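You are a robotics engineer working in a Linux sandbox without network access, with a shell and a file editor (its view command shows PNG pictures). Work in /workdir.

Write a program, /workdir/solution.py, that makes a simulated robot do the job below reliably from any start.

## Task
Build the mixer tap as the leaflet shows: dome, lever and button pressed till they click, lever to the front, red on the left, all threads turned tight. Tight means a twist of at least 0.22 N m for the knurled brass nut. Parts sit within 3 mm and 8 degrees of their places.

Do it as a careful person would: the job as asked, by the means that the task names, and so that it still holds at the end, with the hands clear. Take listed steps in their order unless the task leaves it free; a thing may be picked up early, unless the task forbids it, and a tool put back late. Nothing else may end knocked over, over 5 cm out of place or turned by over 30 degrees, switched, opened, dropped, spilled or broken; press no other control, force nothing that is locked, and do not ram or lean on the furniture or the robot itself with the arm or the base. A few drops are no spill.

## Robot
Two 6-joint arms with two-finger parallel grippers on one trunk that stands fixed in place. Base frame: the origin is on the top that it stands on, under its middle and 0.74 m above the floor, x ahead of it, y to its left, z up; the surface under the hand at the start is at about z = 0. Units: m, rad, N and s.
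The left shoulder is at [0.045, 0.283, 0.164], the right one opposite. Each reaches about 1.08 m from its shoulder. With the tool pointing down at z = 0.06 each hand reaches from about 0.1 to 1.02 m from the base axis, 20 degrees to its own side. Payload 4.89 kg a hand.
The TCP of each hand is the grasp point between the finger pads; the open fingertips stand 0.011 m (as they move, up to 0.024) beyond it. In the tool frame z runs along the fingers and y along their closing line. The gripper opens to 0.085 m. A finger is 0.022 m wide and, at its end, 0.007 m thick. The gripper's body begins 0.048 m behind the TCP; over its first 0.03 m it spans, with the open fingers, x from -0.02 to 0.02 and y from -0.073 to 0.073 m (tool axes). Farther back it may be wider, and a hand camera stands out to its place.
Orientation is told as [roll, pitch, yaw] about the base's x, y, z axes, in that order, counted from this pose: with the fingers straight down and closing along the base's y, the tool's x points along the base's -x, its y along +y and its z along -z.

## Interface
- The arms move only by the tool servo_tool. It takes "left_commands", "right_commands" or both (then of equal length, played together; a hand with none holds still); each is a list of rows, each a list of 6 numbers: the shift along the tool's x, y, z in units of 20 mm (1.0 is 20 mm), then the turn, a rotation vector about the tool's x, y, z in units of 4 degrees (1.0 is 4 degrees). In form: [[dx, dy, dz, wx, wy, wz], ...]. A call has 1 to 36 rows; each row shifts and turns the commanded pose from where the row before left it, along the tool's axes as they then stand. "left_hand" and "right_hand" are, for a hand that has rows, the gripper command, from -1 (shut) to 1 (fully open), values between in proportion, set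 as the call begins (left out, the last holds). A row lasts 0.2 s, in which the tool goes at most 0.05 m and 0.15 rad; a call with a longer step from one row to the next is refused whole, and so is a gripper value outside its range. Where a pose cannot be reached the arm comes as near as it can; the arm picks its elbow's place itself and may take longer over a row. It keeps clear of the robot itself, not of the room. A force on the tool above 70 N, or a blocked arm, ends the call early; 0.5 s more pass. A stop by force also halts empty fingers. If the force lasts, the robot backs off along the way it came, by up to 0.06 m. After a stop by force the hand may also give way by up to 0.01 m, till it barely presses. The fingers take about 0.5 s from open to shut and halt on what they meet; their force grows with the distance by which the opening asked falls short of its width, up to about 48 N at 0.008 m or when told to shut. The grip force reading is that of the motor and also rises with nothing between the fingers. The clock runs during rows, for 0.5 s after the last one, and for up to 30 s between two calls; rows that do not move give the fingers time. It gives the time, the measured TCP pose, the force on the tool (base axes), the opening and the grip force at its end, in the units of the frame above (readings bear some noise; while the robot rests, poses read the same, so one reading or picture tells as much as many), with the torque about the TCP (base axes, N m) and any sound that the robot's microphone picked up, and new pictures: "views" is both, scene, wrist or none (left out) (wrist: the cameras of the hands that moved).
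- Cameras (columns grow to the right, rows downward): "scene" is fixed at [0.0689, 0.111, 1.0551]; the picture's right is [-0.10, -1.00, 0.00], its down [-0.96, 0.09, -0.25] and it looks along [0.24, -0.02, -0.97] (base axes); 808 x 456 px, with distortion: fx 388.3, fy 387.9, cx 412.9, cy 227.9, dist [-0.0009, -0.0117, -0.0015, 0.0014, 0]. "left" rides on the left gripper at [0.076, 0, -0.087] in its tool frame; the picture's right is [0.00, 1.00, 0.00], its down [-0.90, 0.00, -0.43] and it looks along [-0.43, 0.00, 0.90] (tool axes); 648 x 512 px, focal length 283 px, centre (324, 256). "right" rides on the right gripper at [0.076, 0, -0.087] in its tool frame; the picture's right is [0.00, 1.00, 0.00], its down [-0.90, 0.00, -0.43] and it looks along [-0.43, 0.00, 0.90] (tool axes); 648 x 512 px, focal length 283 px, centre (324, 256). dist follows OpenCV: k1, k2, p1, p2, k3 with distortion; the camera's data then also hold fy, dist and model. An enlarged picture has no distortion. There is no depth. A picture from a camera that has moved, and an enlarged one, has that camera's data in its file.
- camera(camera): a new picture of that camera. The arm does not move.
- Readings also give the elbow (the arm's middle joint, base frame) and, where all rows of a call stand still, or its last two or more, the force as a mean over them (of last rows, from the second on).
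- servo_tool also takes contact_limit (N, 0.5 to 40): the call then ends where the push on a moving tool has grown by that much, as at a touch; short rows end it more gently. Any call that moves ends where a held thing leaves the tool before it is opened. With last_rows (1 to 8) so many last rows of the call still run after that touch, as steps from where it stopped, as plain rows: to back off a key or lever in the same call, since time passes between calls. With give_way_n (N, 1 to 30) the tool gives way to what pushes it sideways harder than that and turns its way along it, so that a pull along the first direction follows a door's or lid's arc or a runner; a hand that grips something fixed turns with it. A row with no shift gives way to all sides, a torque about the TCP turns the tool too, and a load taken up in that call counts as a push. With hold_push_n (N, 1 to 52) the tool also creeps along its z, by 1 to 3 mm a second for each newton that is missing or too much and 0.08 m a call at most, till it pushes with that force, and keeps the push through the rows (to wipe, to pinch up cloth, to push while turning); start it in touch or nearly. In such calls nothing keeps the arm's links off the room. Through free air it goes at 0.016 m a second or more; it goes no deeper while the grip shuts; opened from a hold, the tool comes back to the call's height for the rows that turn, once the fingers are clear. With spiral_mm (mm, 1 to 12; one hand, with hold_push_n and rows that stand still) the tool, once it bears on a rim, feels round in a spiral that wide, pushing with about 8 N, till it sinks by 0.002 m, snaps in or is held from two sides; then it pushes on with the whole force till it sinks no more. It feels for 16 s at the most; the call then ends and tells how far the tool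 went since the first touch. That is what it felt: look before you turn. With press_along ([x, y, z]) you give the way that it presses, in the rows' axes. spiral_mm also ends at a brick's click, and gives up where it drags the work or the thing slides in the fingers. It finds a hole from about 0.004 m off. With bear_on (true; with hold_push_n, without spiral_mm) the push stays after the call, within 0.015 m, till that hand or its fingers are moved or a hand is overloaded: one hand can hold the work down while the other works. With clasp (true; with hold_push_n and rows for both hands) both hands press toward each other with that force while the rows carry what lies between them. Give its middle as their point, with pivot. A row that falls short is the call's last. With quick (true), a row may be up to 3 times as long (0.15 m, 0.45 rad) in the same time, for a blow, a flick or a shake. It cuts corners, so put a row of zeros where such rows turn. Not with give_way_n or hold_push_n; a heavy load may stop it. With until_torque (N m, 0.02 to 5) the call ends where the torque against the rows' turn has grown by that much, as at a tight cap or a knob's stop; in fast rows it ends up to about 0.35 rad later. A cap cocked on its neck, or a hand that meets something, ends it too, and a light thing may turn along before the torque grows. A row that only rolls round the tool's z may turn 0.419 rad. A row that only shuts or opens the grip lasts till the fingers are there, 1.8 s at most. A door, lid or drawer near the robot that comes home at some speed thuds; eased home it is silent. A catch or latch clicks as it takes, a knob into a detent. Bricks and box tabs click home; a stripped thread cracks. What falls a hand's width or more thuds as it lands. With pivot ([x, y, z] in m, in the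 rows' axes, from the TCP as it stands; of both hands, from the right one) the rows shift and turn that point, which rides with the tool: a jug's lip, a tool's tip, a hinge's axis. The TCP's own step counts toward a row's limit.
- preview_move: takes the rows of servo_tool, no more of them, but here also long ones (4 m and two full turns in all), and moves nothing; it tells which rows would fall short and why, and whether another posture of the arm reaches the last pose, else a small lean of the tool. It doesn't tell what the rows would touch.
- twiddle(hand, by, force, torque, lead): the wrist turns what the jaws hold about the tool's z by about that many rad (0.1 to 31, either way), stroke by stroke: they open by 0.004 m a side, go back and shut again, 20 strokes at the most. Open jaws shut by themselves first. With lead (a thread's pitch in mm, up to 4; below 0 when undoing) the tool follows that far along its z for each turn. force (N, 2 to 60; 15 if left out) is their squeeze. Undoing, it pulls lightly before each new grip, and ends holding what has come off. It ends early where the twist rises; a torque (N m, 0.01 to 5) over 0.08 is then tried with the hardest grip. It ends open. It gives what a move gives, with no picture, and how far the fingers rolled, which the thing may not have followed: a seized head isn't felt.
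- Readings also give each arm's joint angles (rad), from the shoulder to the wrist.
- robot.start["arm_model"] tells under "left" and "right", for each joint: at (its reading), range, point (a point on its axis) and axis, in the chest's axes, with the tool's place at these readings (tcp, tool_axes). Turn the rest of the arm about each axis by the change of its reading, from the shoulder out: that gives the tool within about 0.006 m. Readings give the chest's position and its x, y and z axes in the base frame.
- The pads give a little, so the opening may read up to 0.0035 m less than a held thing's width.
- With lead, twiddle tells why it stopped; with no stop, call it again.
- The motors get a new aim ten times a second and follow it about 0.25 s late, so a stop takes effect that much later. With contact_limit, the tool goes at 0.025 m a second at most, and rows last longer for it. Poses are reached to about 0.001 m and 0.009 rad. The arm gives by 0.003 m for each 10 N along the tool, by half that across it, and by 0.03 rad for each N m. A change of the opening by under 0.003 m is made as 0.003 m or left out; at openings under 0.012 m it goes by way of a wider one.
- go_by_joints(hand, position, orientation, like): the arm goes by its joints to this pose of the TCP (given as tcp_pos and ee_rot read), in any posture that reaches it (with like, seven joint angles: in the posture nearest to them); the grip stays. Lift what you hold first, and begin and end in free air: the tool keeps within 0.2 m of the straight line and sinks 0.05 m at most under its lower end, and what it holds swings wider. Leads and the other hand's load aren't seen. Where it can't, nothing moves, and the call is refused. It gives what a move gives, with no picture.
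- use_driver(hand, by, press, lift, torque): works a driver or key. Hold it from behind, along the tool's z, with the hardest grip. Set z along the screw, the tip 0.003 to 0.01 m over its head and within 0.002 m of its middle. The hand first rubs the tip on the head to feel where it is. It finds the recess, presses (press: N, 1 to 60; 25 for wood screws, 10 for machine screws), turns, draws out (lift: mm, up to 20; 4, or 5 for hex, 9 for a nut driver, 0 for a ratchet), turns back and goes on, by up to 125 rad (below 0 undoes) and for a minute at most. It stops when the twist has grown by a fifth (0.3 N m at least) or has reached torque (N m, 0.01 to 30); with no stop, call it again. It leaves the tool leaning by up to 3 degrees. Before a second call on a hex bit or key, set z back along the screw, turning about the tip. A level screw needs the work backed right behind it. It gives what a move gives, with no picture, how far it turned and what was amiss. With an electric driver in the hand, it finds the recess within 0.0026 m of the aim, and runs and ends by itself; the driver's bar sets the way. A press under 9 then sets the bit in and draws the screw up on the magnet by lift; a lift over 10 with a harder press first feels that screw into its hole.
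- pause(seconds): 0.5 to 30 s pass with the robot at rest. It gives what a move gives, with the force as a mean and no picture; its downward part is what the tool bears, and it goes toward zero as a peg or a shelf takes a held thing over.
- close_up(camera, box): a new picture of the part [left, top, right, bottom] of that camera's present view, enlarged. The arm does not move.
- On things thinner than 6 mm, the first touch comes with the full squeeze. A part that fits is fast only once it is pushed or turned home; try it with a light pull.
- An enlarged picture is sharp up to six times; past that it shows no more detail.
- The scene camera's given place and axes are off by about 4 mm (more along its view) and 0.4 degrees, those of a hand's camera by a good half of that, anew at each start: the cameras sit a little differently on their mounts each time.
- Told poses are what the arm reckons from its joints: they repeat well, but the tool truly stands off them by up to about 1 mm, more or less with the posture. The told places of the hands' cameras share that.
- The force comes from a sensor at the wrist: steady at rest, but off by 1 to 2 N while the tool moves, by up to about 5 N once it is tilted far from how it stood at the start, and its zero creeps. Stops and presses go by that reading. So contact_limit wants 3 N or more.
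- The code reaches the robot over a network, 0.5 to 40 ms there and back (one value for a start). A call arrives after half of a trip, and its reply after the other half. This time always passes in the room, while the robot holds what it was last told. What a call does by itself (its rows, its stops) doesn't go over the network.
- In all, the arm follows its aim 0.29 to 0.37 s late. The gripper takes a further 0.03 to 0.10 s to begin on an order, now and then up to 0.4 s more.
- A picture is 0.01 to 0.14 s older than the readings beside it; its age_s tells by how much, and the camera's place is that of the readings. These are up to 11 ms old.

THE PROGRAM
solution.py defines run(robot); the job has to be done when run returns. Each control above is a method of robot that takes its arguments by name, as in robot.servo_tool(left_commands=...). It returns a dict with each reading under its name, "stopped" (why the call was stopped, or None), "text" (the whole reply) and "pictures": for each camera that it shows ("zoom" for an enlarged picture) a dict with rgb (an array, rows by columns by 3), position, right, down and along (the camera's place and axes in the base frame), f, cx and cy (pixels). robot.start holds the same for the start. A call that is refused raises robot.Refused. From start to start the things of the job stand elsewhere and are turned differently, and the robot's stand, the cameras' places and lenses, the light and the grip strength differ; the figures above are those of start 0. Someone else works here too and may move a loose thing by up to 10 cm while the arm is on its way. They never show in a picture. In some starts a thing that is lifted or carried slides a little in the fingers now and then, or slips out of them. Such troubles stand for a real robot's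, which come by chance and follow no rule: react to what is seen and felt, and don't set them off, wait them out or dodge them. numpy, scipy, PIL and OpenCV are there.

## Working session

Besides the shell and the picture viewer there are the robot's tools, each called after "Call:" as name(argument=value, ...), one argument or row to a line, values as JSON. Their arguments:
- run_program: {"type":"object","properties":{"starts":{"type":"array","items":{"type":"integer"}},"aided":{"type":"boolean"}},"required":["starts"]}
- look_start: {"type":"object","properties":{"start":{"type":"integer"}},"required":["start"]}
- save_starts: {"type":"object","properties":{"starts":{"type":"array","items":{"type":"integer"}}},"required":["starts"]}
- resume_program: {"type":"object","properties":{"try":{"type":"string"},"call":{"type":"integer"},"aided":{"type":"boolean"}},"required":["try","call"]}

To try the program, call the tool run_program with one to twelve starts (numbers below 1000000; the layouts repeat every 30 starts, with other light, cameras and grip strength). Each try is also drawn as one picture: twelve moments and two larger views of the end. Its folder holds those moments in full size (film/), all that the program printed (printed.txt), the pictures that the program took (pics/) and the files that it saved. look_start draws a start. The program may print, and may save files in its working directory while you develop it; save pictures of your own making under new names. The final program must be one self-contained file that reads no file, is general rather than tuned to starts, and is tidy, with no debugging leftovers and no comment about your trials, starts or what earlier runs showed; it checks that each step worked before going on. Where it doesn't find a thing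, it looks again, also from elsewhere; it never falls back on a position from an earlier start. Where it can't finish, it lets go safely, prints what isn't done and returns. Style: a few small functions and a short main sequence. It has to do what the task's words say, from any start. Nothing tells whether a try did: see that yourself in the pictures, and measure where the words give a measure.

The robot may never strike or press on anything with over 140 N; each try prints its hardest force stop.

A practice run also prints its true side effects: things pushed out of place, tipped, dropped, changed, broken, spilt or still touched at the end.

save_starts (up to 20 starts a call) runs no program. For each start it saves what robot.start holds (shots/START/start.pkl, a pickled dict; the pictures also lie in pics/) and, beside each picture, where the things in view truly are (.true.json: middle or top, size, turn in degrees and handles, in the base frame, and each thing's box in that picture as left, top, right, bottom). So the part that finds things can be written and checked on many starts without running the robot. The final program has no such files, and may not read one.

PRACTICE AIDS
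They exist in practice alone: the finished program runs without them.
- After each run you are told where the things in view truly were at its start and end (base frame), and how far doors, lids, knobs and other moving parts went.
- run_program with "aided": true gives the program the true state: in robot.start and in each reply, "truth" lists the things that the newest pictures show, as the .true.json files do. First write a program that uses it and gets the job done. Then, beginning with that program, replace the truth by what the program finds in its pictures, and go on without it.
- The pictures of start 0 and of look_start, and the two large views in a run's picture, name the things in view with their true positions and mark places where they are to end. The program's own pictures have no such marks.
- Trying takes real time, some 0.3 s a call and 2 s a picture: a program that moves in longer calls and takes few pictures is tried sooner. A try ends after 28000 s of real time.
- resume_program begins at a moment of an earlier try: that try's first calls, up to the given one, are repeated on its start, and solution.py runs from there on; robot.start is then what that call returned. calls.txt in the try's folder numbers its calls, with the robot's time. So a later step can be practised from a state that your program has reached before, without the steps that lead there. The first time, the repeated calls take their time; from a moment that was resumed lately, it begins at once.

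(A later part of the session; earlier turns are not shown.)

View /tmp/m10.png

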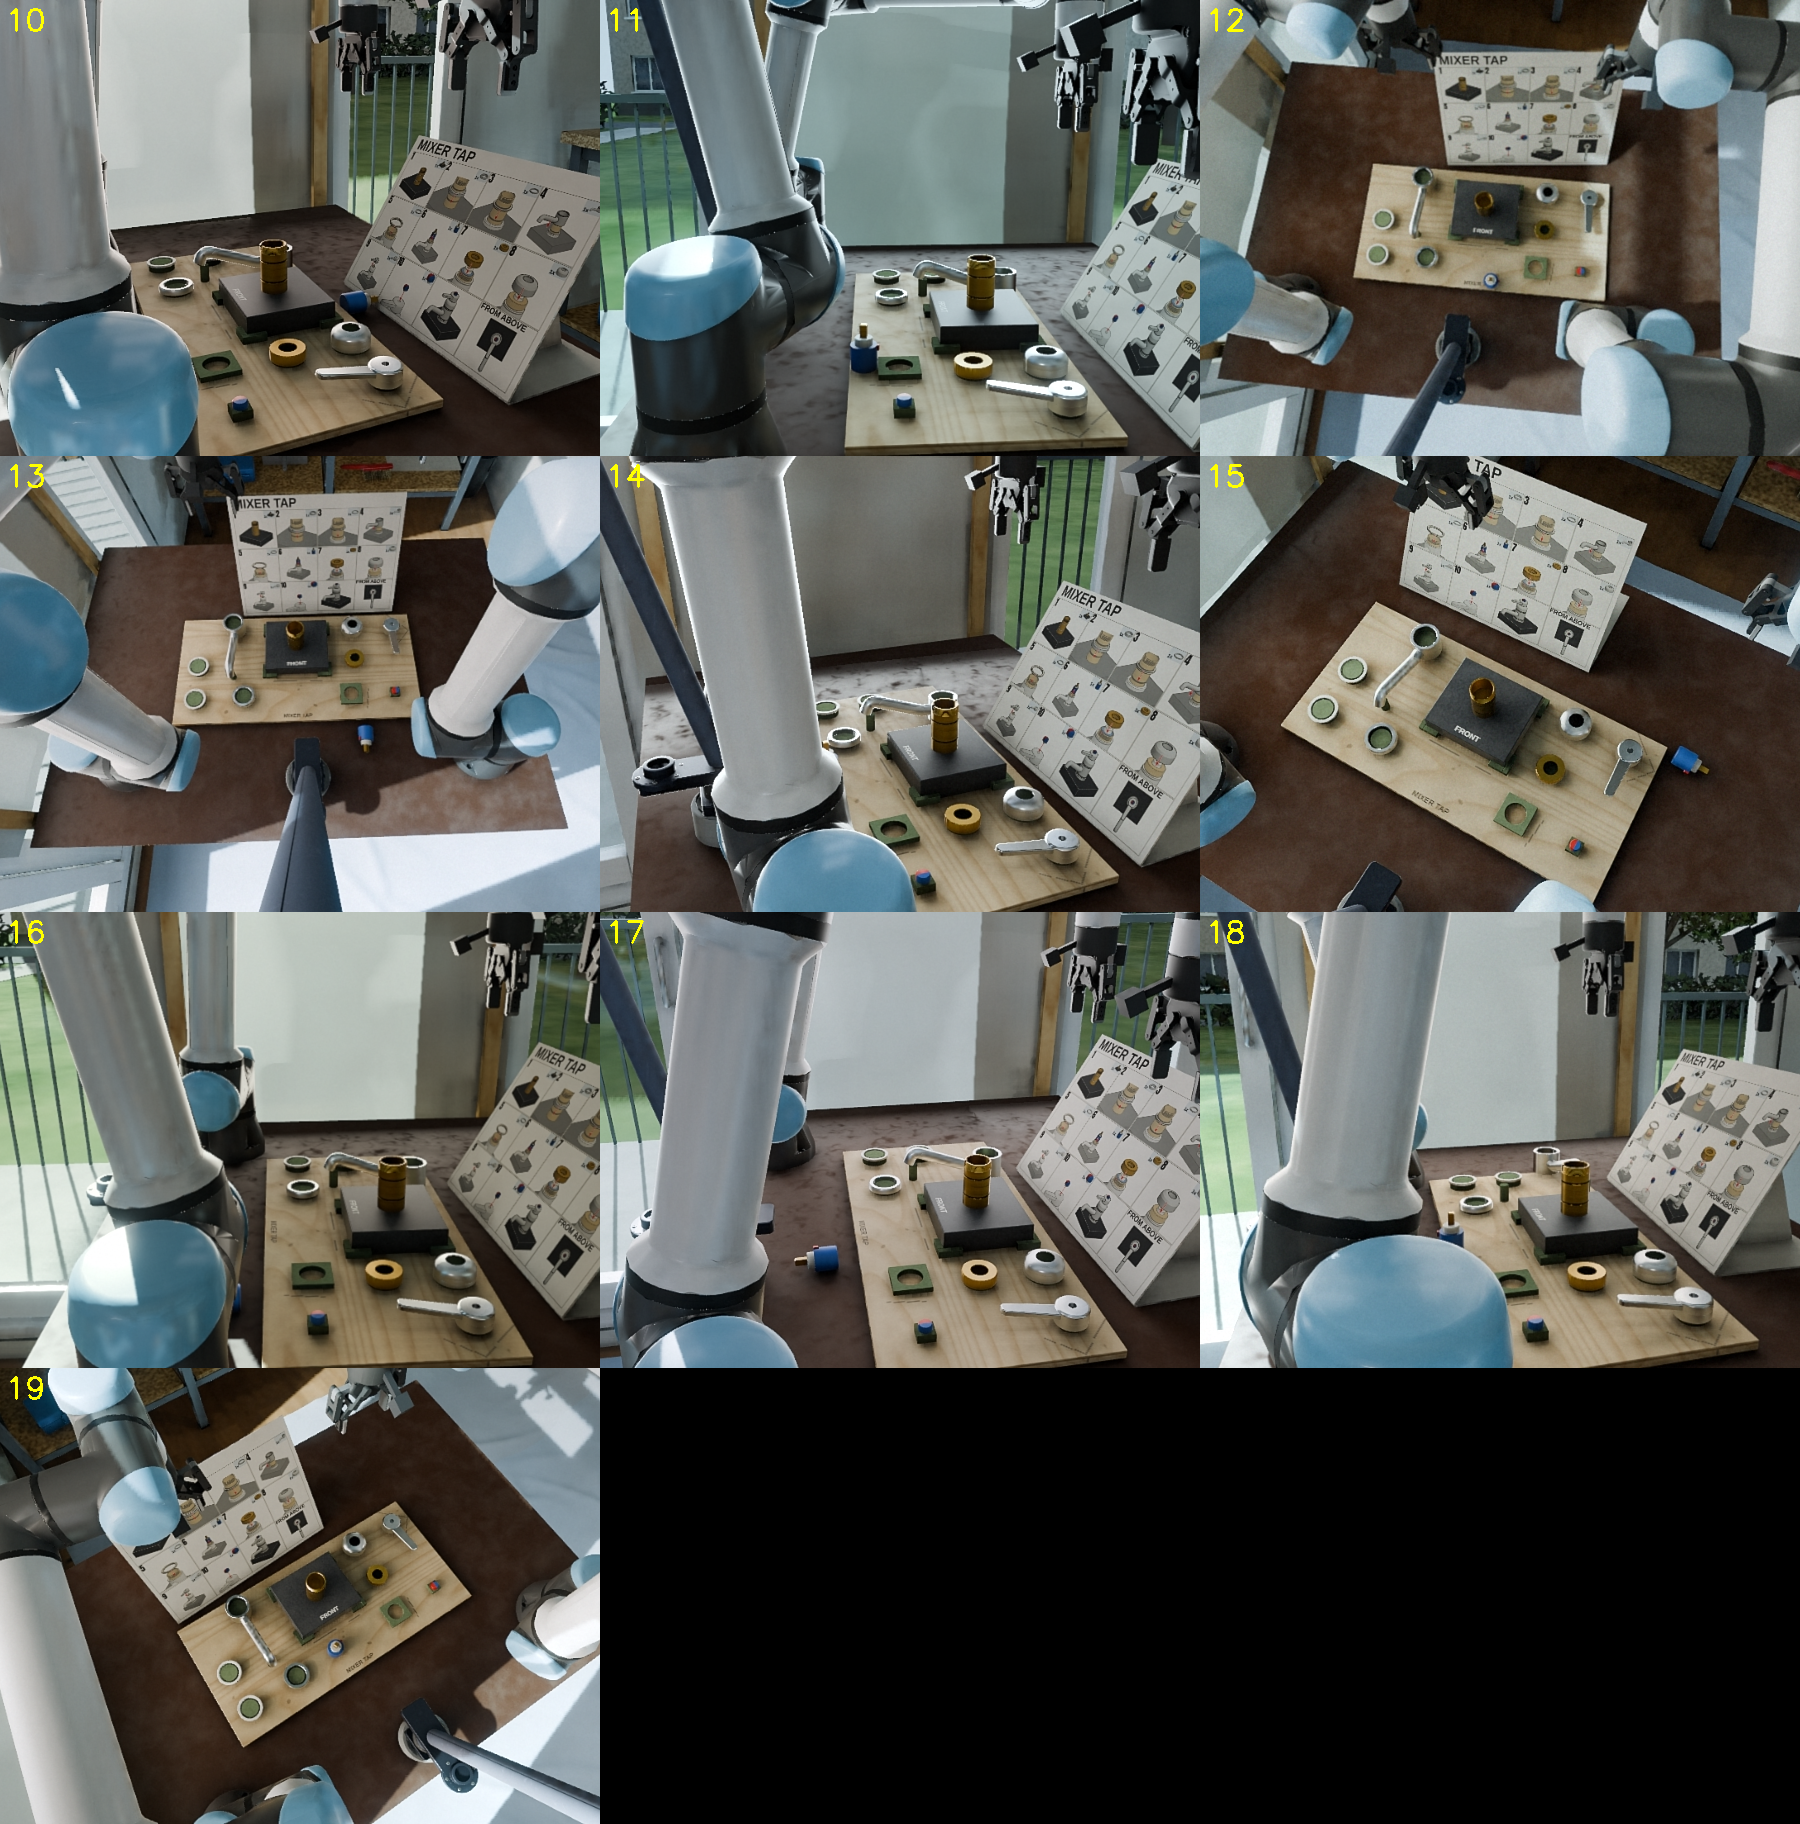

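View /tmp/m20.png

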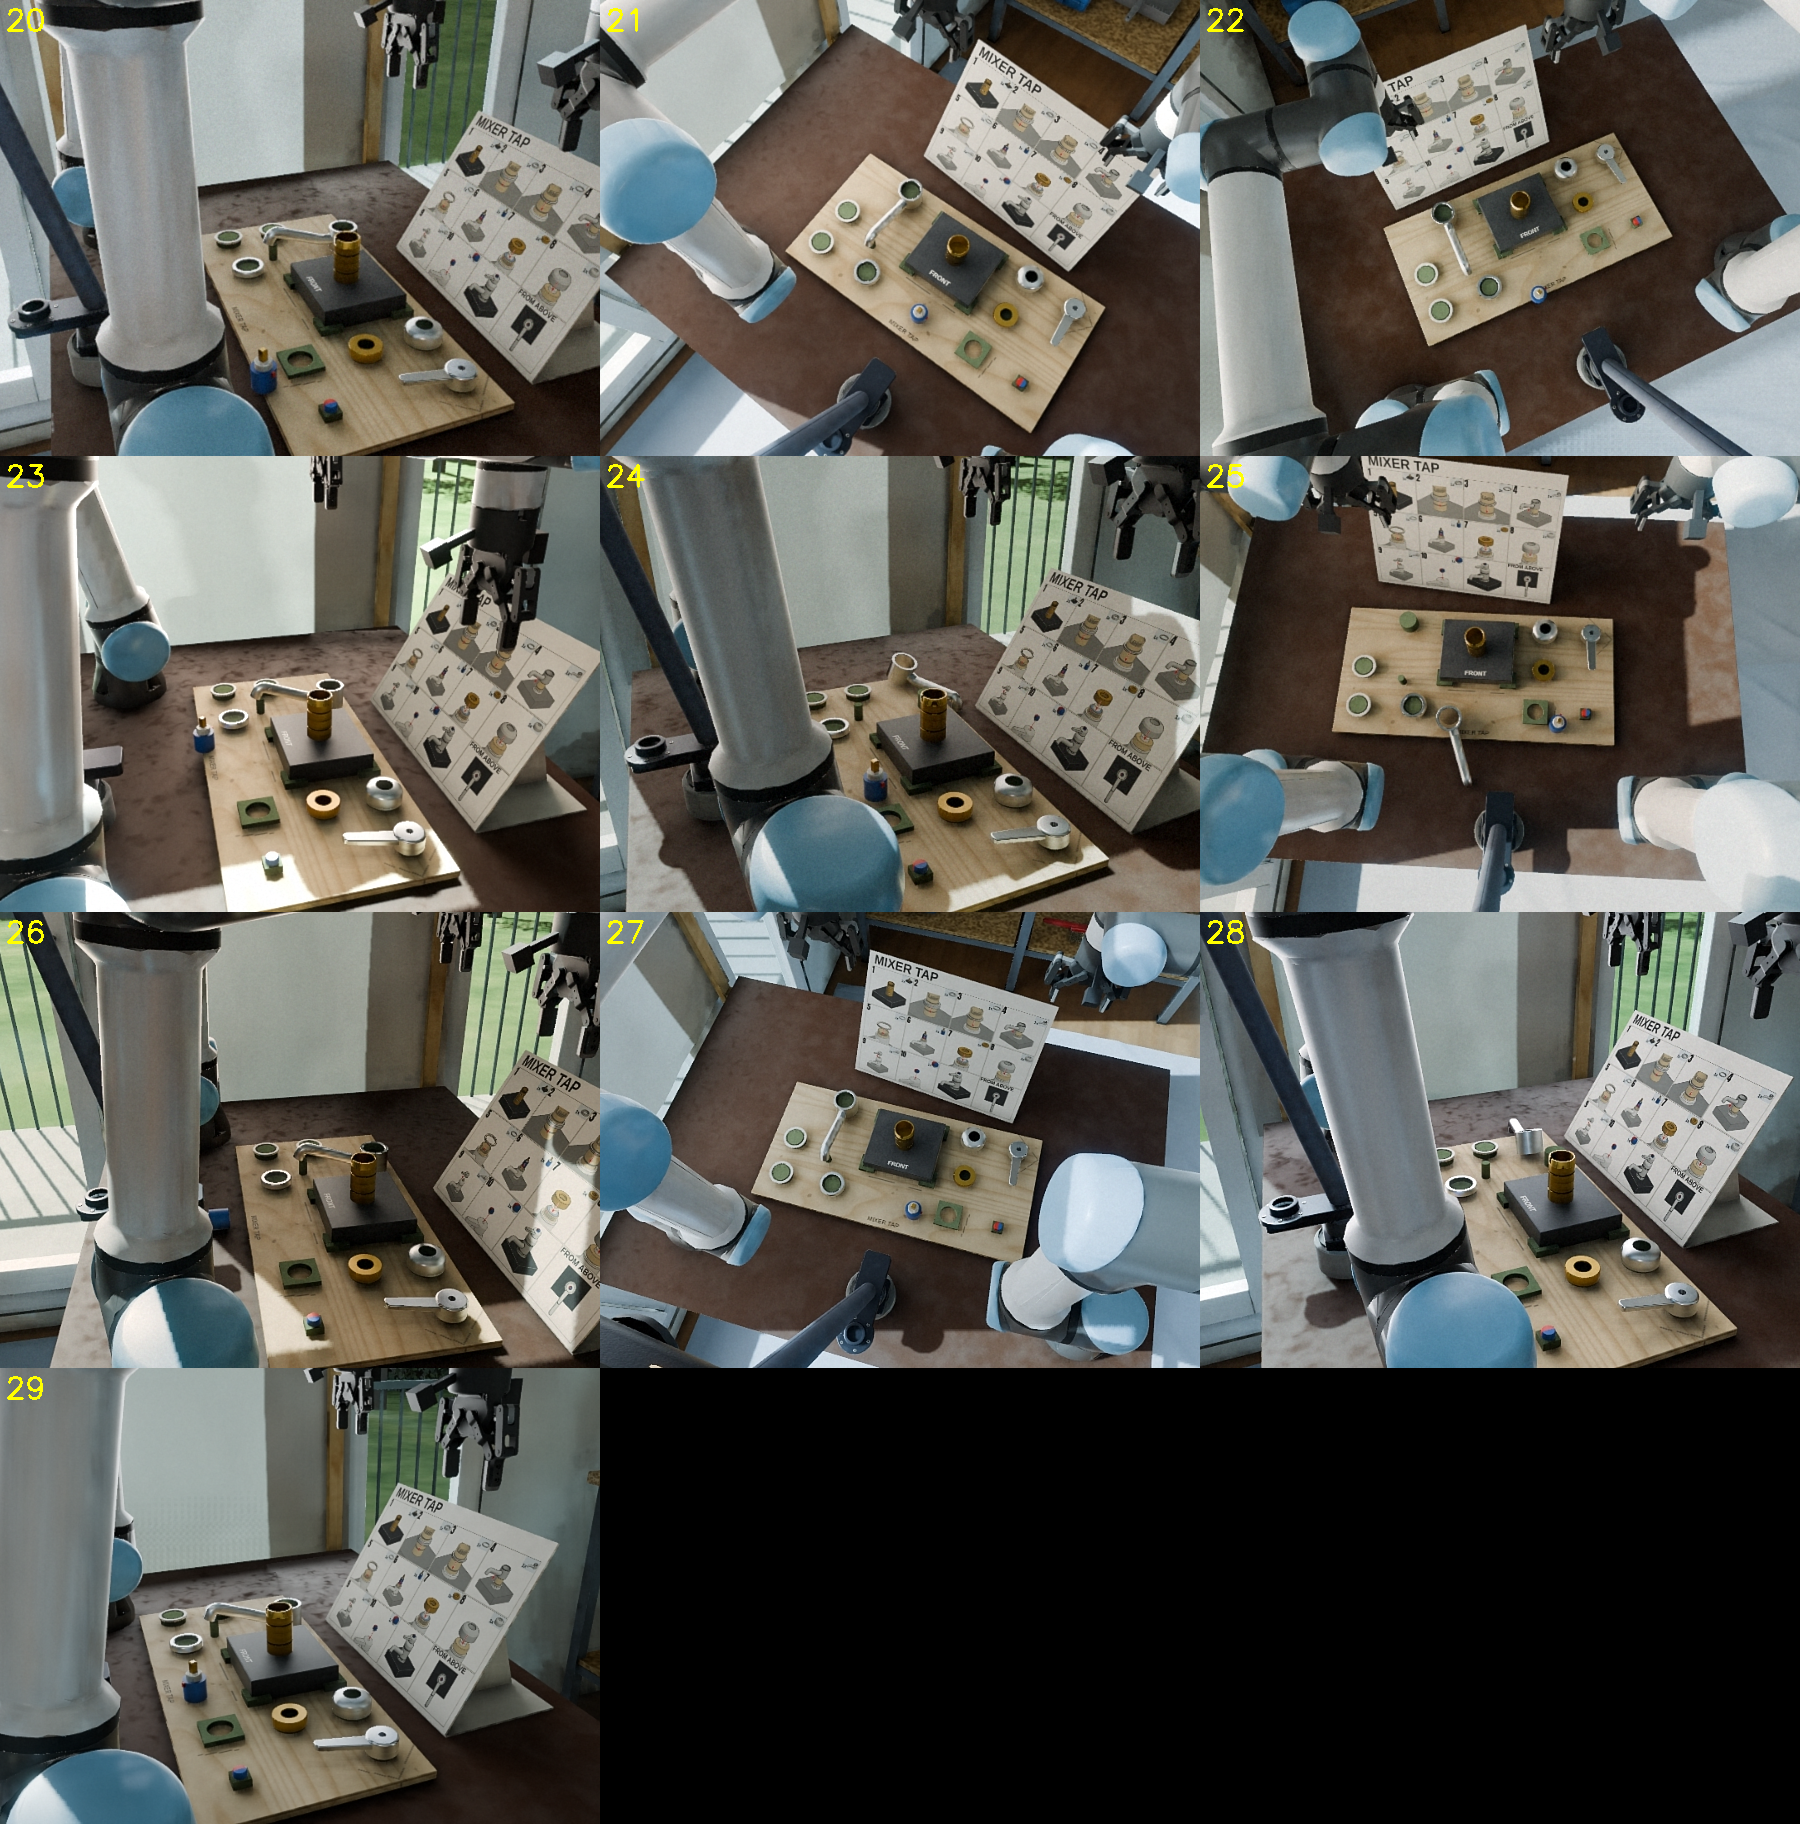

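```bash
cd /workdir; cat > tab.py <<'E'
import json,glob,numpy as np,sys
import os
names=['tap spout','tap cartridge','tap base ring','glide ring','knurled brass nut','tap dome','tap lever','hot and cold button','tap leaflet','tap kit board','tap body']
R={}
for s in sorted(int(x) for x in os.listdir('shots')):
    T={}
    for cam in ['scene','left','right']:
        d=json.load(open(f'shots/{s}/pics/000_{cam}.true.json'))
        for t in d['things']:
            if not any(u['centre']==t['centre'] for u in T.get(t['name'],[])):
                T.setdefault(t['name'],[]).append(t)
    R[s]=T
for n in names:
    print('==',n)
    seen={}
    for s,T in R.items():
        b=np.array(T['knurled brass nut'][0]['centre'])-[0.01,-0.15,0.026]
        for t in T.get(n,[]):
            c=np.round(np.array(t['centre'])-b,3)
            key=(tuple(c.tolist()),t['yaw'],t['tilt'],tuple(t['foot_top_z']),tuple(t['size']))
            seen.setdefault(key,[]).append(s)
    for k,v in seen.items(): print('  ',k,v)
for s,T in R.items(): print(s,np.round(np.array(T['knurled brass nut'][0]['centre'])-[0.01,-0.15,0.026],3),end='; ')
print(set(k for T in R.values() for k in T))
E
python3 tab.py
```

```text
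== tap spout
   ((0.142, 0.193, 0.038), 2.0, 16, (-0.021, 0.097), (0.054, 0.186, 0.069)) [0]
   ((0.046, 0.165, 0.049), -90.0, 0, (0.015, 0.084), (0.054, 0.186, 0.069)) [1, 2, 3, 4, 5, 7, 8, 9, 10, 11, 12, 13, 14, 15, 16, 17, 19, 20, 21, 22, 23, 26, 27, 29]
   ((-0.156, -0.102, 0.032), -17.0, 23, (-0.036, 0.1), (0.054, 0.186, 0.069)) [6]
   ((0.103, 0.248, 0.049), 7.0, 1, (0.013, 0.085), (0.054, 0.186, 0.069)) [18]
   ((0.135, 0.225, 0.032), 27.0, 23, (-0.036, 0.099), (0.054, 0.186, 0.069)) [24]
   ((-0.172, 0.028, 0.032), -70.0, 23, (-0.036, 0.1), (0.054, 0.186, 0.069)) [25]
   ((0.088, 0.282, 0.032), 173.0, 23, (-0.037, 0.1), (0.054, 0.186, 0.069)) [28]
== tap cartridge
   ((-0.134, 0.056, 0.046), 63.0, 0, (0.015, 0.077), (0.035, 0.038, 0.062)) [0]
   ((-0.141, -0.228, 0.046), -120.0, 0, (0.015, 0.077), (0.035, 0.038, 0.062)) [1]
   ((-0.11, 0.056, 0.046), -111.0, 0, (0.015, 0.077), (0.035, 0.038, 0.062)) [2]
   ((-0.032, -0.23, 0.046), 82.0, 0, (0.015, 0.077), (0.035, 0.038, 0.062)) [3]
   ((-0.07, -0.087, 0.046), 131.0, 0, (0.015, 0.077), (0.035, 0.038, 0.062)) [4]
   ((-0.142, -0.092, 0.046), -16.0, 0, (0.015, 0.077), (0.035, 0.038, 0.062)) [5]
   ((-0.105, 0.054, 0.046), 113.0, 0, (0.015, 0.077), (0.035, 0.038, 0.062)) [6]
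   ((-0.034, -0.235, 0.046), 133.0, 0, (0.015, 0.077), (0.035, 0.038, 0.062)) [7]
   ((-0.145, -0.132, 0.046), 113.0, 0, (0.015, 0.077), (0.035, 0.038, 0.062)) [8]
   ((-0.141, -0.223, 0.046), -43.0, 0, (0.015, 0.077), (0.035, 0.038, 0.062)) [9]
   ((0.187, -0.024, 0.017), 90.0, 90, (-0.004, 0.038), (0.035, 0.038, 0.062)) [10]
   ((-0.129, -0.125, 0.046), 82.0, 0, (0.015, 0.077), (0.035, 0.038, 0.062)) [11]
   ((-0.129, -0.033, 0.046), -1.0, 0, (0.015, 0.077), (0.035, 0.038, 0.062)) [12]
   ((-0.204, -0.16, 0.018), 87.0, 90, (-0.007, 0.043), (0.035, 0.038, 0.062)) [13]
   ((-0.137, 0.04, 0.046), 179.0, 0, (0.015, 0.077), (0.035, 0.038, 0.062)) [14]
   ((0.14, -0.357, 0.017), -3.0, 90, (-0.004, 0.038), (0.035, 0.038, 0.062)) [15]
   ((-0.211, -0.18, 0.017), 90.0, 90, (-0.003, 0.038), (0.035, 0.038, 0.062)) [16]
   ((-0.213, -0.064, 0.019), 92.0, 90, (-0.003, 0.041), (0.035, 0.038, 0.062)) [17]
   ((-0.149, -0.019, 0.046), -98.0, 0, (0.015, 0.077), (0.035, 0.038, 0.062)) [18]
   ((-0.083, 0.03, 0.046), 18.0, 0, (0.015, 0.077), (0.035, 0.038, 0.062)) [19]
   ((-0.146, -0.163, 0.046), 25.0, 0, (0.015, 0.077), (0.035, 0.038, 0.062)) [20]
   ((-0.093, -0.009, 0.046), -2.0, 0, (0.015, 0.077), (0.035, 0.038, 0.062)) [21]
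   ((-0.147, 0.039, 0.046), 13.0, 0, (0.015, 0.077), (0.035, 0.038, 0.062)) [22]
   ((-0.144, 0.064, 0.046), 130.0, 0, (0.015, 0.077), (0.035, 0.038, 0.062)) [23]
   ((-0.079, -0.07, 0.046), 13.0, 0, (0.015, 0.077), (0.035, 0.038, 0.062)) [24]
   ((-0.112, -0.184, 0.046), 76.0, 0, (0.015, 0.077), (0.035, 0.038, 0.062)) [25]
   ((-0.209, 0.035, 0.018), 88.0, 90, (-0.007, 0.043), (0.035, 0.038, 0.062)) [26]
   ((-0.099, -0.061, 0.046), -10.0, 0, (0.015, 0.077), (0.035, 0.038, 0.062)) [27]
   ((-0.101, -0.034, 0.046), -66.0, 0, (0.015, 0.077), (0.035, 0.038, 0.062)) [29]
== tap base ring
   ((-0.085, 0.135, 0.026), -90.0, 0, (0.021, 0.031), (0.058, 0.058, 0.01)) [0, 1, 2, 3, 4, 5, 6, 7, 8, 9, 10, 11, 12, 13, 14, 15, 16, 17, 18, 19, 20, 21, 22, 23, 24, 25, 26, 27, 28, 29]
== glide ring
   ((-0.09, 0.255, 0.029), -90.0, 0, (0.027, 0.031), (0.054, 0.054, 0.004)) [0, 1, 2, 3, 4, 5, 6, 7, 8, 9, 10, 11, 12, 13, 14, 15, 16, 17, 18, 19, 20, 21, 22, 23, 24, 25, 26, 27, 28, 29]
   ((0.0, 0.255, 0.029), -90.0, 0, (0.027, 0.031), (0.054, 0.054, 0.004)) [0, 1, 2, 3, 4, 5, 6, 7, 8, 9, 10, 11, 12, 13, 14, 15, 17, 18, 19, 20, 21, 22, 23, 24, 25, 26, 27, 28]
== knurled brass nut
   ((0.01, -0.15, 0.026), -90.0, 0, (0.019, 0.034), (0.05, 0.05, 0.015)) [0, 1, 2, 3, 4, 5, 6, 7, 8, 9, 10, 11, 12, 13, 14, 15, 16, 17, 18, 19, 20, 21, 22, 23, 24, 25, 26, 27, 28, 29]
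== tap dome
   ((0.105, -0.15, 0.032), -90.0, 0, (0.019, 0.045), (0.057, 0.057, 0.026)) [0, 1, 2, 3, 4, 5, 6, 7, 8, 9, 10, 11, 12, 13, 14, 15, 16, 17, 18, 19, 20, 21, 22, 23, 24, 25, 26, 27, 28, 29]
== tap lever
   ((0.064, -0.255, 0.038), -90.0, 0, (0.021, 0.056), (0.044, 0.116, 0.035)) [0, 1, 2, 3, 4, 5, 6, 7, 8, 9, 10, 11, 12, 13, 14, 15, 16, 17, 18, 19, 20, 21, 22, 23, 24, 25, 26, 27, 28, 29]
== hot and cold button
   ((-0.085, -0.245, 0.029), -90.0, 0, (0.022, 0.036), (0.018, 0.018, 0.014)) [0, 1, 2, 3, 4, 5, 6, 7, 9, 10, 11, 12, 13, 14, 15, 16, 17, 18, 19, 20, 21, 22, 23, 24, 25, 26, 27, 28, 29]
== tap leaflet
   ((0.288, 0.025, 0.133), -90.0, 0, (0.0, 0.265), (0.42, 0.193, 0.265)) [0]
   ((0.299, -0.078, 0.133), -91.0, 0, (0.0, 0.265), (0.42, 0.193, 0.265)) [1]
   ((0.305, -0.085, 0.133), -95.0, 0, (0.0, 0.265), (0.42, 0.193, 0.265)) [2]
   ((0.292, -0.094, 0.133), -96.0, 0, (0.0, 0.265), (0.42, 0.193, 0.265)) [3]
   ((0.291, 0.054, 0.133), -83.0, 0, (0.0, 0.265), (0.42, 0.193, 0.265)) [4]
   ((0.299, 0.084, 0.133), -84.0, 0, (0.0, 0.265), (0.42, 0.193, 0.265)) [5]
   ((0.283, -0.041, 0.133), -89.0, 0, (0.0, 0.265), (0.42, 0.193, 0.265)) [6]
   ((0.291, 0.067, 0.133), -85.0, 0, (0.0, 0.265), (0.42, 0.193, 0.265)) [7]
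   ((0.316, -0.071, 0.133), -88.0, 0, (0.0, 0.265), (0.42, 0.193, 0.265)) [8]
   ((0.299, -0.005, 0.133), -92.0, 0, (0.0, 0.265), (0.42, 0.193, 0.265)) [9]
   ((0.314, -0.121, 0.133), -88.0, 0, (0.0, 0.265), (0.42, 0.193, 0.265)) [10]
   ((0.304, -0.107, 0.133), -88.0, 0, (0.0, 0.265), (0.42, 0.193, 0.265)) [11]
   ((0.284, -0.083, 0.133), -85.0, 0, (0.0, 0.265), (0.42, 0.193, 0.265)) [12]
   ((0.264, -0.062, 0.133), -90.0, 0, (0.0, 0.265), (0.42, 0.193, 0.265)) [13]
   ((0.282, -0.08, 0.133), -87.0, 0, (0.0, 0.265), (0.42, 0.193, 0.265)) [14]
   ((0.311, 0.09, 0.133), -89.0, 0, (0.0, 0.265), (0.42, 0.193, 0.265)) [15]
   ((0.299, -0.012, 0.133), -85.0, 0, (0.0, 0.265), (0.42, 0.193, 0.265)) [16]
   ((0.291, -0.008, 0.133), -87.0, 0, (0.0, 0.265), (0.42, 0.193, 0.265)) [17]
   ((0.3, 0.058, 0.133), -92.0, 0, (0.0, 0.265), (0.42, 0.193, 0.265)) [18]
   ((0.275, 0.095, 0.133), -87.0, 0, (0.0, 0.265), (0.42, 0.193, 0.265)) [19]
   ((0.308, -0.069, 0.133), -92.0, 0, (0.0, 0.265), (0.42, 0.193, 0.265)) [20]
   ((0.295, -0.012, 0.133), -96.0, 0, (0.0, 0.265), (0.42, 0.193, 0.265)) [21]
   ((0.288, 0.061, 0.133), -88.0, 0, (0.0, 0.265), (0.42, 0.193, 0.265)) [22]
   ((0.305, -0.025, 0.133), -89.0, 0, (0.0, 0.265), (0.42, 0.193, 0.265)) [23]
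   ((0.31, -0.058, 0.133), -88.0, 0, (0.0, 0.265), (0.42, 0.193, 0.265)) [24]
   ((0.303, 0.039, 0.133), -96.0, 0, (0.0, 0.265), (0.42, 0.193, 0.265)) [25]
   ((0.315, -0.122, 0.133), -87.0, 0, (0.0, 0.265), (0.42, 0.193, 0.265)) [26]
   ((0.3, -0.036, 0.133), -97.0, 0, (0.0, 0.265), (0.42, 0.193, 0.265)) [27]
   ((0.289, 0.079, 0.133), -89.0, 0, (0.0, 0.265), (0.42, 0.193, 0.265)) [28]
   ((0.298, -0.025, 0.133), -89.0, 0, (0.0, 0.265), (0.42, 0.193, 0.265)) [29]
== tap kit board
   ((0.0, 0.0, 0.023), -90.0, 0, (0.0, 0.046), (0.62, 0.3, 0.046)) [0, 1, 2, 3, 5, 6, 7, 11, 12, 13, 15, 17, 18, 19, 20, 21, 22, 23, 25]
== tap body
   ((0.045, 0.0, 0.072), -90.0, 0, (0.015, 0.129), (0.16, 0.14, 0.114)) [0, 1, 2, 3, 5, 6, 7, 8, 9, 11, 12, 13, 15, 16, 17, 18, 19, 20, 21, 22, 23, 24, 25, 26, 27, 28, 29]
0 [0.29 0.02 0.  ]; 1 [0.34 0.07 0.  ]; 2 [0.34 0.02 0.  ]; 3 [0.34 0.02 0.  ]; 4 [0.29 0.07 0.  ]; 5 [0.34 0.02 0.  ]; 6 [ 0.29 -0.03  0.  ]; 7 [ 0.34 -0.03  0.  ]; 8 [ 0.24 -0.03  0.  ]; 9 [0.29 0.02 0.  ]; 10 [0.29 0.02 0.  ]; 11 [ 0.34 -0.08  0.  ]; 12 [ 0.29 -0.03  0.  ]; 13 [0.29 0.02 0.  ]; 14 [0.29 0.02 0.  ]; 15 [0.34 0.02 0.  ]; 16 [0.29 0.02 0.  ]; 17 [0.34 0.07 0.  ]; 18 [0.29 0.07 0.  ]; 19 [0.34 0.02 0.  ]; 20 [0.34 0.02 0.  ]; 21 [0.29 0.02 0.  ]; 22 [0.34 0.02 0.  ]; 23 [0.34 0.07 0.  ]; 24 [ 0.29 -0.03  0.  ]; 25 [0.34 0.07 0.  ]; 26 [0.29 0.02 0.  ]; 27 [0.29 0.02 0.  ]; 28 [ 0.29 -0.03  0.  ]; 29 [0.29 0.07 0.  ]; {'tap spout', 'knurled brass nut', 'tap body', 'tap lever', 'tap dome', 'tap cartridge', 'tap leaflet', 'tap kit board', 'glide ring', 'hot and cold button', 'tap base ring'}
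```

```bash
cd /workdir; cat shots/9/pics/000_scene.true.json | python3 -c "
import json,sys
for t in json.load(sys.stdin)['things']: print(t['name'],t['box'])"
cat > solution.py <<'E'
import numpy as np
def run(robot):
    x0,y0,x1,y1=305,35,500,175
    r=robot.close_up(camera='scene',box=[x0,y0,x1,y1])
    print(r['text'], {k:(v if k!='rgb' else v.shape) for k,v in r['pictures']['zoom'].items()})
    for (a,b) in [(305,45),(395,45),(305,105),(395,105)]:
        robot.close_up(camera='scene',box=[a,b,a+105,b+70])
E
```

```text
tap base ring [335, 245, 359, 268]
glide ring [287, 248, 309, 269]
tap spout [329, 173, 351, 238]
glide ring [291, 216, 313, 235]
tap cartridge [485, 267, 503, 285]
knurled brass nut [450, 212, 469, 231]
tap dome [446, 180, 468, 201]
tap lever [488, 181, 505, 219]
hot and cold button [496, 251, 504, 259]
tap leaflet [316, 47, 490, 167]
tap body [369, 182, 433, 236]
```

Call:
run_program(
  starts=[9],
)

```text
start 9: the program ran to its end; ended at 0 s after 5 calls; force stops 0; side effects: none; picture: runs/004_start9/film.png
truly, at the start (base frame, m): tap base ring middle [0.205, 0.155, 0.026], turned -90.0 degrees; glide ring middle [0.2, 0.275, 0.029], turned -90.0 degrees; tap spout middle [0.336, 0.185, 0.049], turned -90.0 degrees; glide ring middle [0.29, 0.275, 0.029], turned -90.0 degrees; tap cartridge middle [0.149, -0.203, 0.046], turned -43.0 degrees; knurled brass nut middle [0.3, -0.13, 0.026], turned -90.0 degrees; tap dome middle [0.395, -0.13, 0.032], turned -90.0 degrees; tap lever middle [0.354, -0.235, 0.038], turned -90.0 degrees; hot and cold button middle [0.205, -0.225, 0.029], turned -90.0 degrees; tap leaflet middle [0.589, 0.015, 0.133], turned -92.0 degrees; tap body middle [0.335, 0.02,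 0.072], turned -90.0 degrees
truly, at the end (base frame, m): tap base ring middle [0.205, 0.155, 0.026], turned -90.0 degrees; glide ring middle [0.2, 0.275, 0.029], turned -90.0 degrees; tap spout middle [0.336, 0.185, 0.049], turned -90.0 degrees; glide ring middle [0.29, 0.275, 0.029], turned -90.0 degrees; tap cartridge middle [0.149, -0.203, 0.046], turned -43.0 degrees; knurled brass nut middle [0.3, -0.13, 0.026], turned -90.0 degrees; tap dome middle [0.395, -0.13, 0.032], turned -90.0 degrees; tap lever middle [0.354, -0.235, 0.038], turned -90.0 degrees; hot and cold button middle [0.205, -0.225, 0.029], turned -90.0 degrees; tap leaflet middle [0.589, 0.015, 0.133], turned -92.0 degrees; tap body middle [0.335, 0.02, 0.072], turned -90.0 degrees
3.24 times; it has an f, cx and cy of its own {'position': array([-9.810e-02, -8.000e-04,  8.414e-01]), 'right': array([-0.0129, -0.9999,  0.    ]), 'down': array([-0.9026,  0.0116, -0.4303]), 'along': array([ 0.4302, -0.0055, -0.9027]), 'f': 1138.0, 'cx': 438.4, 'cy': 626.7, 'age_s': 0.035, 'rgb': (455, 808, 3)}
```

```bash
cd /workdir; ls -R runs/004_start9; cat runs/004_start9/calls.txt; cat runs/004_start9/printed.txt
```

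```text
runs/004_start9:
calls.txt
film
film.png
pics
printed.txt
solution.py

runs/004_start9/film:
00_0s.png
01_0s.png
02_0s.png
03_0s.png
04_0s.png
05_0s.png
06_0s.png
07_0s.png
08_0s.png
09_0s.png
10_0s.png
11_0s.png

runs/004_start9/pics:
000_left.json
000_left.png
000_right.json
000_right.png
000_scene.json
000_scene.png
001_zoom.json
001_zoom.png
002_zoom.json
002_zoom.png
003_zoom.json
003_zoom.png
004_zoom.json
004_zoom.png
005_zoom.json
005_zoom.png
1 0.1 s close_up
2 0.1 s close_up
3 0.1 s close_up
4 0.2 s close_up
5 0.2 s close_up
3.24 times; it has an f, cx and cy of its own {'position': array([-9.810e-02, -8.000e-04,  8.414e-01]), 'right': array([-0.0129, -0.9999,  0.    ]), 'down': array([-0.9026,  0.0116, -0.4303]), 'along': array([ 0.4302, -0.0055, -0.9027]), 'f': 1138.0, 'cx': 438.4, 'cy': 626.7, 'age_s': 0.035, 'rgb': (455, 808, 3)}
```

```bash
cd /workdir/runs/004_start9/pics; python3 -c "
import cv2,numpy as np
ims=[cv2.imread(f'00{i}_zoom.png') for i in (2,3,4,5)]
cv2.imwrite('/tmp/a.png',np.vstack([np.hstack(ims[:2]),np.hstack(ims[2:])]))"
```

```text
(no output)
```

View /tmp/a.png

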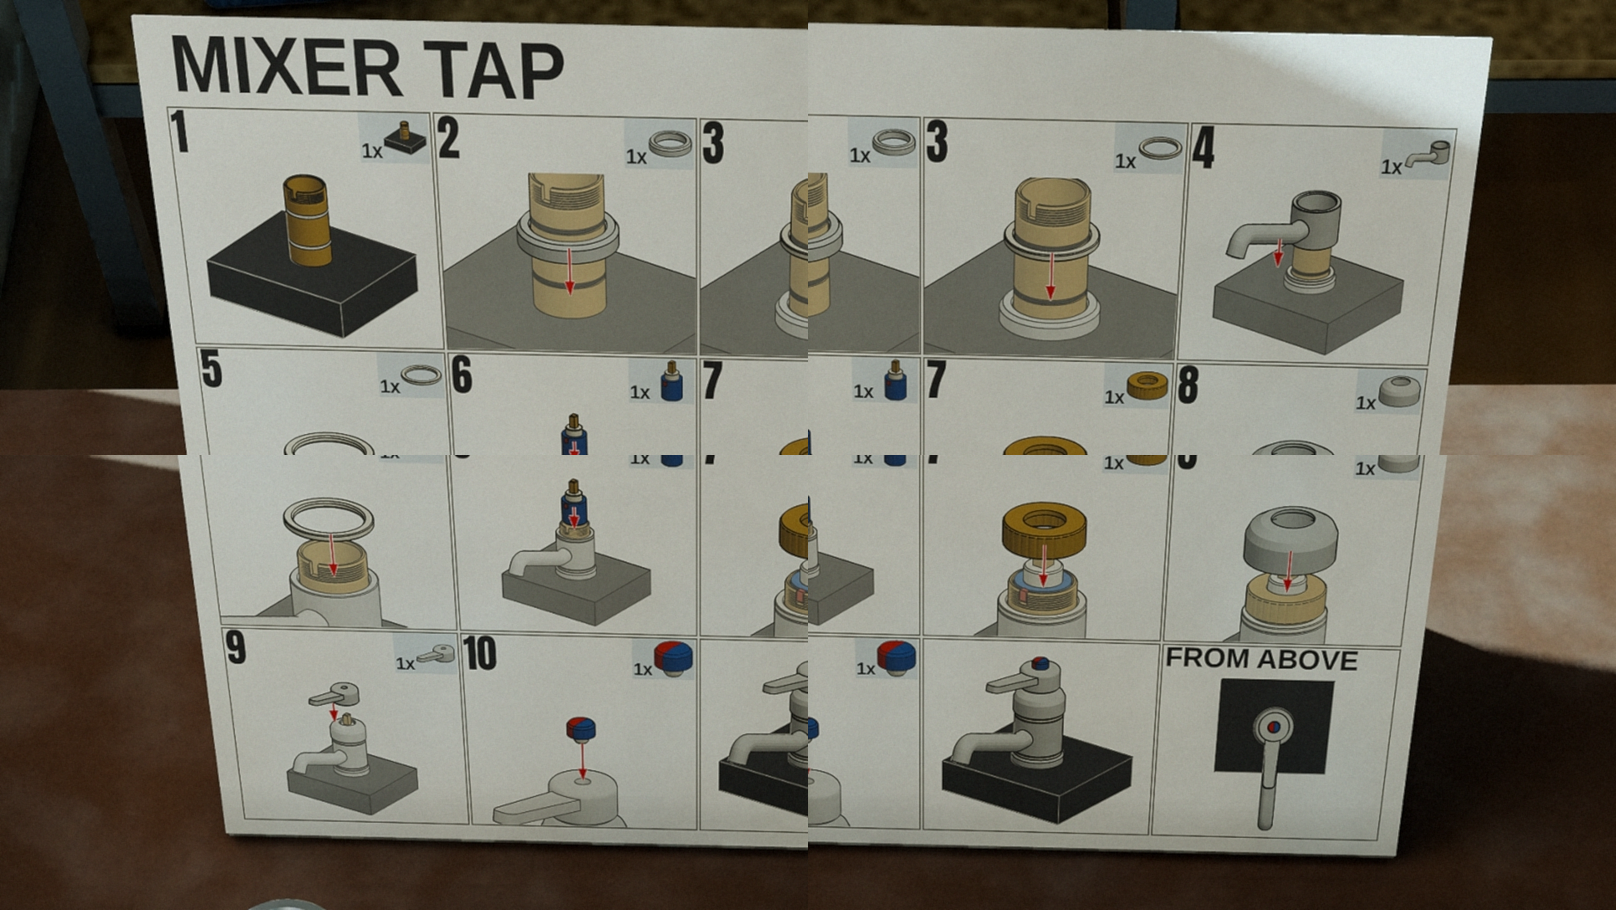

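```bash
mkdir -p /workdir/dev; cd /workdir; cat > dev/lib0.py <<'E'
import numpy as np, cv2, time
from scipy.spatial.transform import Rotation as Rot
DOWN = np.diag([-1.0, 1.0, -1.0])
def rot(axis, deg):
    return Rot.from_euler(axis, deg, degrees=True).as_matrix()
def down(yaw=0, pitch=0, roll=0):
    return rot('z', yaw) @ rot('y', pitch) @ rot('x', roll) @ DOWN
class Arm:
    def __init__(s, robot, side):
        s.robot, s.side = robot, side
        s.take(robot.start)
    def take(s, r):
        s.r = r
        s.p = np.array(r[s.side + '_tcp_pos'], float)
        s.R = Rot.from_euler('xyz', r[s.side + '_ee_rot']).as_matrix() @ DOWN
        s.F = np.array(r[s.side + '_wrist_force'], float)
        s.T = np.array(r[s.side + '_ft_torque'], float)
        s.w = r[s.side + '_opening']
        return r
    def rows(s, p, R, step=0.045, turn=0.14, p0=None, R0=None):
        p0 = s.p if p0 is None else p0
        R0 = s.R if R0 is None else R0
        rv = Rot.from_matrix(R0.T @ R).as_rotvec()
        n = int(max(1, np.ceil(np.linalg.norm(p - p0) / step), np.ceil(np.linalg.norm(rv) / turn)))
        out = []
        for i in range(n):
            Ri = R0 @ Rot.from_rotvec(rv * i / n).as_matrix()
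            out.append(list(Ri.T @ (p - p0) / n / 0.02) + list(np.degrees(rv / n) / 4))
        return out
    def servo(s, rows, width=None, **kw):
        kw[s.side + '_commands'] = [[float(v) for v in r] for r in rows]
        if width is not None: kw[s.side + '_hand'] = float(np.clip(width / 0.085 * 2 - 1, -1, 1))
        return s.take(s.robot.servo_tool(**kw))
    def go(s, p, R=None, width=None, step=0.045, **kw):
        rows = s.rows(np.array(p, float), s.R if R is None else R, step)
        for i in range(0, len(rows), 36):
            r = s.servo(rows[i:i + 36], width, **kw)
            if r['stopped']: break
        return r
    def grip(s, width, n=1):
        return s.servo([[0] * 6] * n, width)
    def show(s, tag=''):
        print(tag, 'p', s.p, 'rot', np.round(np.degrees(s.r[s.side + '_ee_rot']), 2), 'F', s.F, 'T', s.T, 'w', s.w, 'stop', s.r['stopped'])
    def view_from(s, target, R, dist):
        "TCP pose that puts target on the camera's axis at dist"
        return np.array(target) - R @ (np.array([0.076, 0, -0.087]) + dist * np.array([-0.4303, 0, 0.9026]))
    def zoom(s, X, half):
        pic = s.robot.camera(camera=s.side)['pictures'][s.side]
        d = np.array(X) - pic['position']
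        z = d @ pic['along']
        u, v = pic['cx'] + pic['f'] * (d @ pic['right']) / z, pic['cy'] + pic['f'] * (d @ pic['down']) / z
        h = half * pic['f'] / z
        return s.robot.close_up(camera=s.side, box=[int(max(0,u - h)), int(max(0,v - h)), int(min(648,u + h)), int(min(512,v + h))])['pictures']['zoom']
E
cat dev/lib0.py > solution.py; cat >> solution.py <<'E'
def run(robot):
    L, Rr = Arm(robot,'left'), Arm(robot,'right')
    B=np.array([0.29,0.02,0])
    def look(a,X,R,dist,half):
        X=B+X
        p=a.view_from(X,R,dist)
        r=a.go(p,R); a.show(str(np.round(p,4)))
        a.zoom(X,half)
    L.go([0.35,0.35,0.35]); print(L.r['text'])
    look(Rr,[0.045,0,0.12],down(0),0.2,0.04)
    look(Rr,[0.045,0,0.09],down(0,-25),0.22,0.06)
    look(Rr,[0.045,0,0.12],down(0,25),0.22,0.04)
    Rr.go([0.3,-0.13,0.25],down(0))
    look(Rr,[0.01,-0.15,0.03],down(0),0.2,0.04)
    look(Rr,[0.105,-0.15,0.03],down(0),0.2,0.04)
    look(Rr,[0.064,-0.255,0.03],down(0),0.2,0.07)
    look(Rr,[-0.085,-0.245,0.03],down(0),0.2,0.03)
    look(Rr,[-0.141,-0.223,0.05],down(0),0.22,0.04)
    look(Rr,[-0.085,-0.135,0.02],down(0),0.2,0.05)
    Rr.go([0.35,-0.35,0.3],down(0))
    look(L,[0.046,0.165,0.05],down(0),0.22,0.11)
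    look(L,[-0.085,0.135,0.026],down(0),0.2,0.04)
    look(L,[-0.09,0.255,0.026],down(0),0.2,0.04)
E
```

```text
(no output)
```

Call:
run_program(
  starts=[9],
)

```text
start 9: the program ran to its end; ended at 26 s after 39 calls; force stops 0; side effects: none; picture: runs/005_start9/film.png
truly, at the start (base frame, m): tap base ring middle [0.205, 0.155, 0.026], turned -90.0 degrees; glide ring middle [0.2, 0.275, 0.029], turned -90.0 degrees; tap spout middle [0.336, 0.185, 0.049], turned -90.0 degrees; glide ring middle [0.29, 0.275, 0.029], turned -90.0 degrees; tap cartridge middle [0.149, -0.203, 0.046], turned -43.0 degrees; knurled brass nut middle [0.3, -0.13, 0.026], turned -90.0 degrees; tap dome middle [0.395, -0.13, 0.032], turned -90.0 degrees; tap lever middle [0.354, -0.235, 0.038], turned -90.0 degrees; hot and cold button middle [0.205, -0.225, 0.029], turned -90.0 degrees; tap leaflet middle [0.589, 0.015, 0.133], turned -92.0 degrees; tap body middle [0.335, 0.02, 0.072], turned -90.0 degrees
truly, at the end (base frame, m): tap base ring middle [0.205, 0.155, 0.026], turned -90.0 degrees; glide ring middle [0.2, 0.275, 0.029], turned -90.0 degrees; tap spout middle [0.336, 0.185, 0.049], turned -90.0 degrees; glide ring middle [0.29, 0.275, 0.029], turned -90.0 degrees; tap cartridge middle [0.149, -0.203, 0.046], turned -43.0 degrees; knurled brass nut middle [0.3, -0.13, 0.026], turned -90.0 degrees; tap dome middle [0.395, -0.13, 0.032], turned -90.0 degrees; tap lever middle [0.354, -0.235, 0.038], turned -90.0 degrees; hot and cold button middle [0.205, -0.225, 0.029], turned -90.0 degrees; tap kit board middle [0.29, 0.02, 0.023], turned -90.0 degrees; tap body middle [0.335, 0.02, 0.072], turned -90.0 degrees
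time_s: 1.9
left_tcp_pos: [0.3501, 0.3493, 0.3505]
left_ee_rot: [-0.002, -0.002, 0.0]
left_wrist_force: [0.4, 0.1, 0.2]
left_ft_torque: [-0.02, 0.06, -0.01]
left_opening: 0.0852
left_gripper_force: 0.2
left_joint angles: [-0.229, -0.546, 0.0, 1.95, 1.407, 1.567, -0.23]
left_elbow: [-0.153, 0.363, 0.5271]
right_tcp_pos: [0.6417, -0.4093, 0.3074]
right_ee_rot: [0.0, 0.0, 0.0]
right_wrist_force: [0.2, 0.1, 0.1]
right_ft_torque: [-0.01, 0.02, -0.01]
right_opening: 0.0852
right_gripper_force: 0.0
right_joint angles: [-0.215, 0.178, 0.0, 1.477, 1.655, 1.571, -0.215]
right_elbow: [0.1351, -0.4291, 0.582]
left joints allow a turn about the tool's z of: [2.793, -3.142]
chest position: [-0.0001, -0.0001, 0.1641]
chest axes: [[1.0, 0.0001, 0.0], [-0.0001, 1.0, 0.0], [0.0, 0.0, 1.0]]
head pan, tilt: [-0.012, 1.126]
[0.3249 0.02   0.2135] p [0.3238 0.0199 0.2133] rot [-0.17 -0.11  0.  ] F [ 0.3 -0.5 -0.4] T [0.08 0.05 0.  ] w 0.0852 stop None
[0.2709 0.02   0.1832] p [0.2717 0.0199 0.1833] rot [  0.   -24.81  -0.11] F [0.6 0.9 0.3] T [-0.06  0.11 -0.04] w 0.0852 stop None
[0.3652 0.02   0.229 ] p [0.365  0.0191 0.2294] rot [ 0.34 24.81  0.17] F [-1.4 -1.5 -2.2] T [ 0.12 -0.03 -0.1 ] w 0.0852 stop None
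[ 0.2899 -0.13    0.1235] p [ 0.2898 -0.1309  0.1235] rot [-0.34  0.4   0.  ] F [ 0.2  0.1 -0.7] T [-0.03  0.03  0.  ] w 0.0852 stop None
[ 0.3849 -0.13    0.1235] p [ 0.385  -0.1295  0.1239] rot [0.29 0.   0.11] F [-0.3  0.  -0.8] T [ 0.   -0.04  0.  ] w 0.0852 stop None
[ 0.3439 -0.235   0.1235] p [ 0.3436 -0.2346  0.1239] rot [ 0.11 -0.23  0.11] F [ 0.4  0.3 -0.7] T [-0.05  0.08  0.  ] w 0.0852 stop None
[ 0.1949 -0.225   0.1235] p [ 0.1948 -0.2252  0.1232] rot [-0.11 -0.29  0.11] F [-0.4 -0.2 -1. ] T [ 0.03 -0.05  0.  ] w 0.0852 stop None
[ 0.1303 -0.203   0.1616] p [ 0.1311 -0.2029  0.1618] rot [-0.11  0.29  0.  ] F [-0.2 -0.3 -1.4] T [ 0.05 -0.01  0.  ] w 0.0852 stop None
[ 0.1949 -0.115   0.1135] p [ 0.1947 -0.1148  0.113 ] rot [-0.23  0.29  0.  ] F [-0.8 -0.3 -0.4] T [ 0.05 -0.11  0.02] w 0.0852 stop None
[0.3173 0.185  0.1616] p [0.3165 0.1863 0.161 ] rot [0.17 0.11 0.  ] F [-0.1  0.7  0.5] T [-0.09  0.02 -0.01] w 0.0852 stop None
[0.1949 0.155  0.1195] p [0.1945 0.1549 0.1197] rot [ 0.11 -0.17  0.  ] F [ 0.5  0.2 -0.2] T [-0.02  0.07 -0.02] w 0.0852 stop None
[0.1899 0.275  0.1195] p [0.1912 0.2523 0.1192] rot [-0.11  0.    0.  ] F [ 0.  -0.1  0. ] T [ 0.    0.01 -0.01] w 0.0852 stop None
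```

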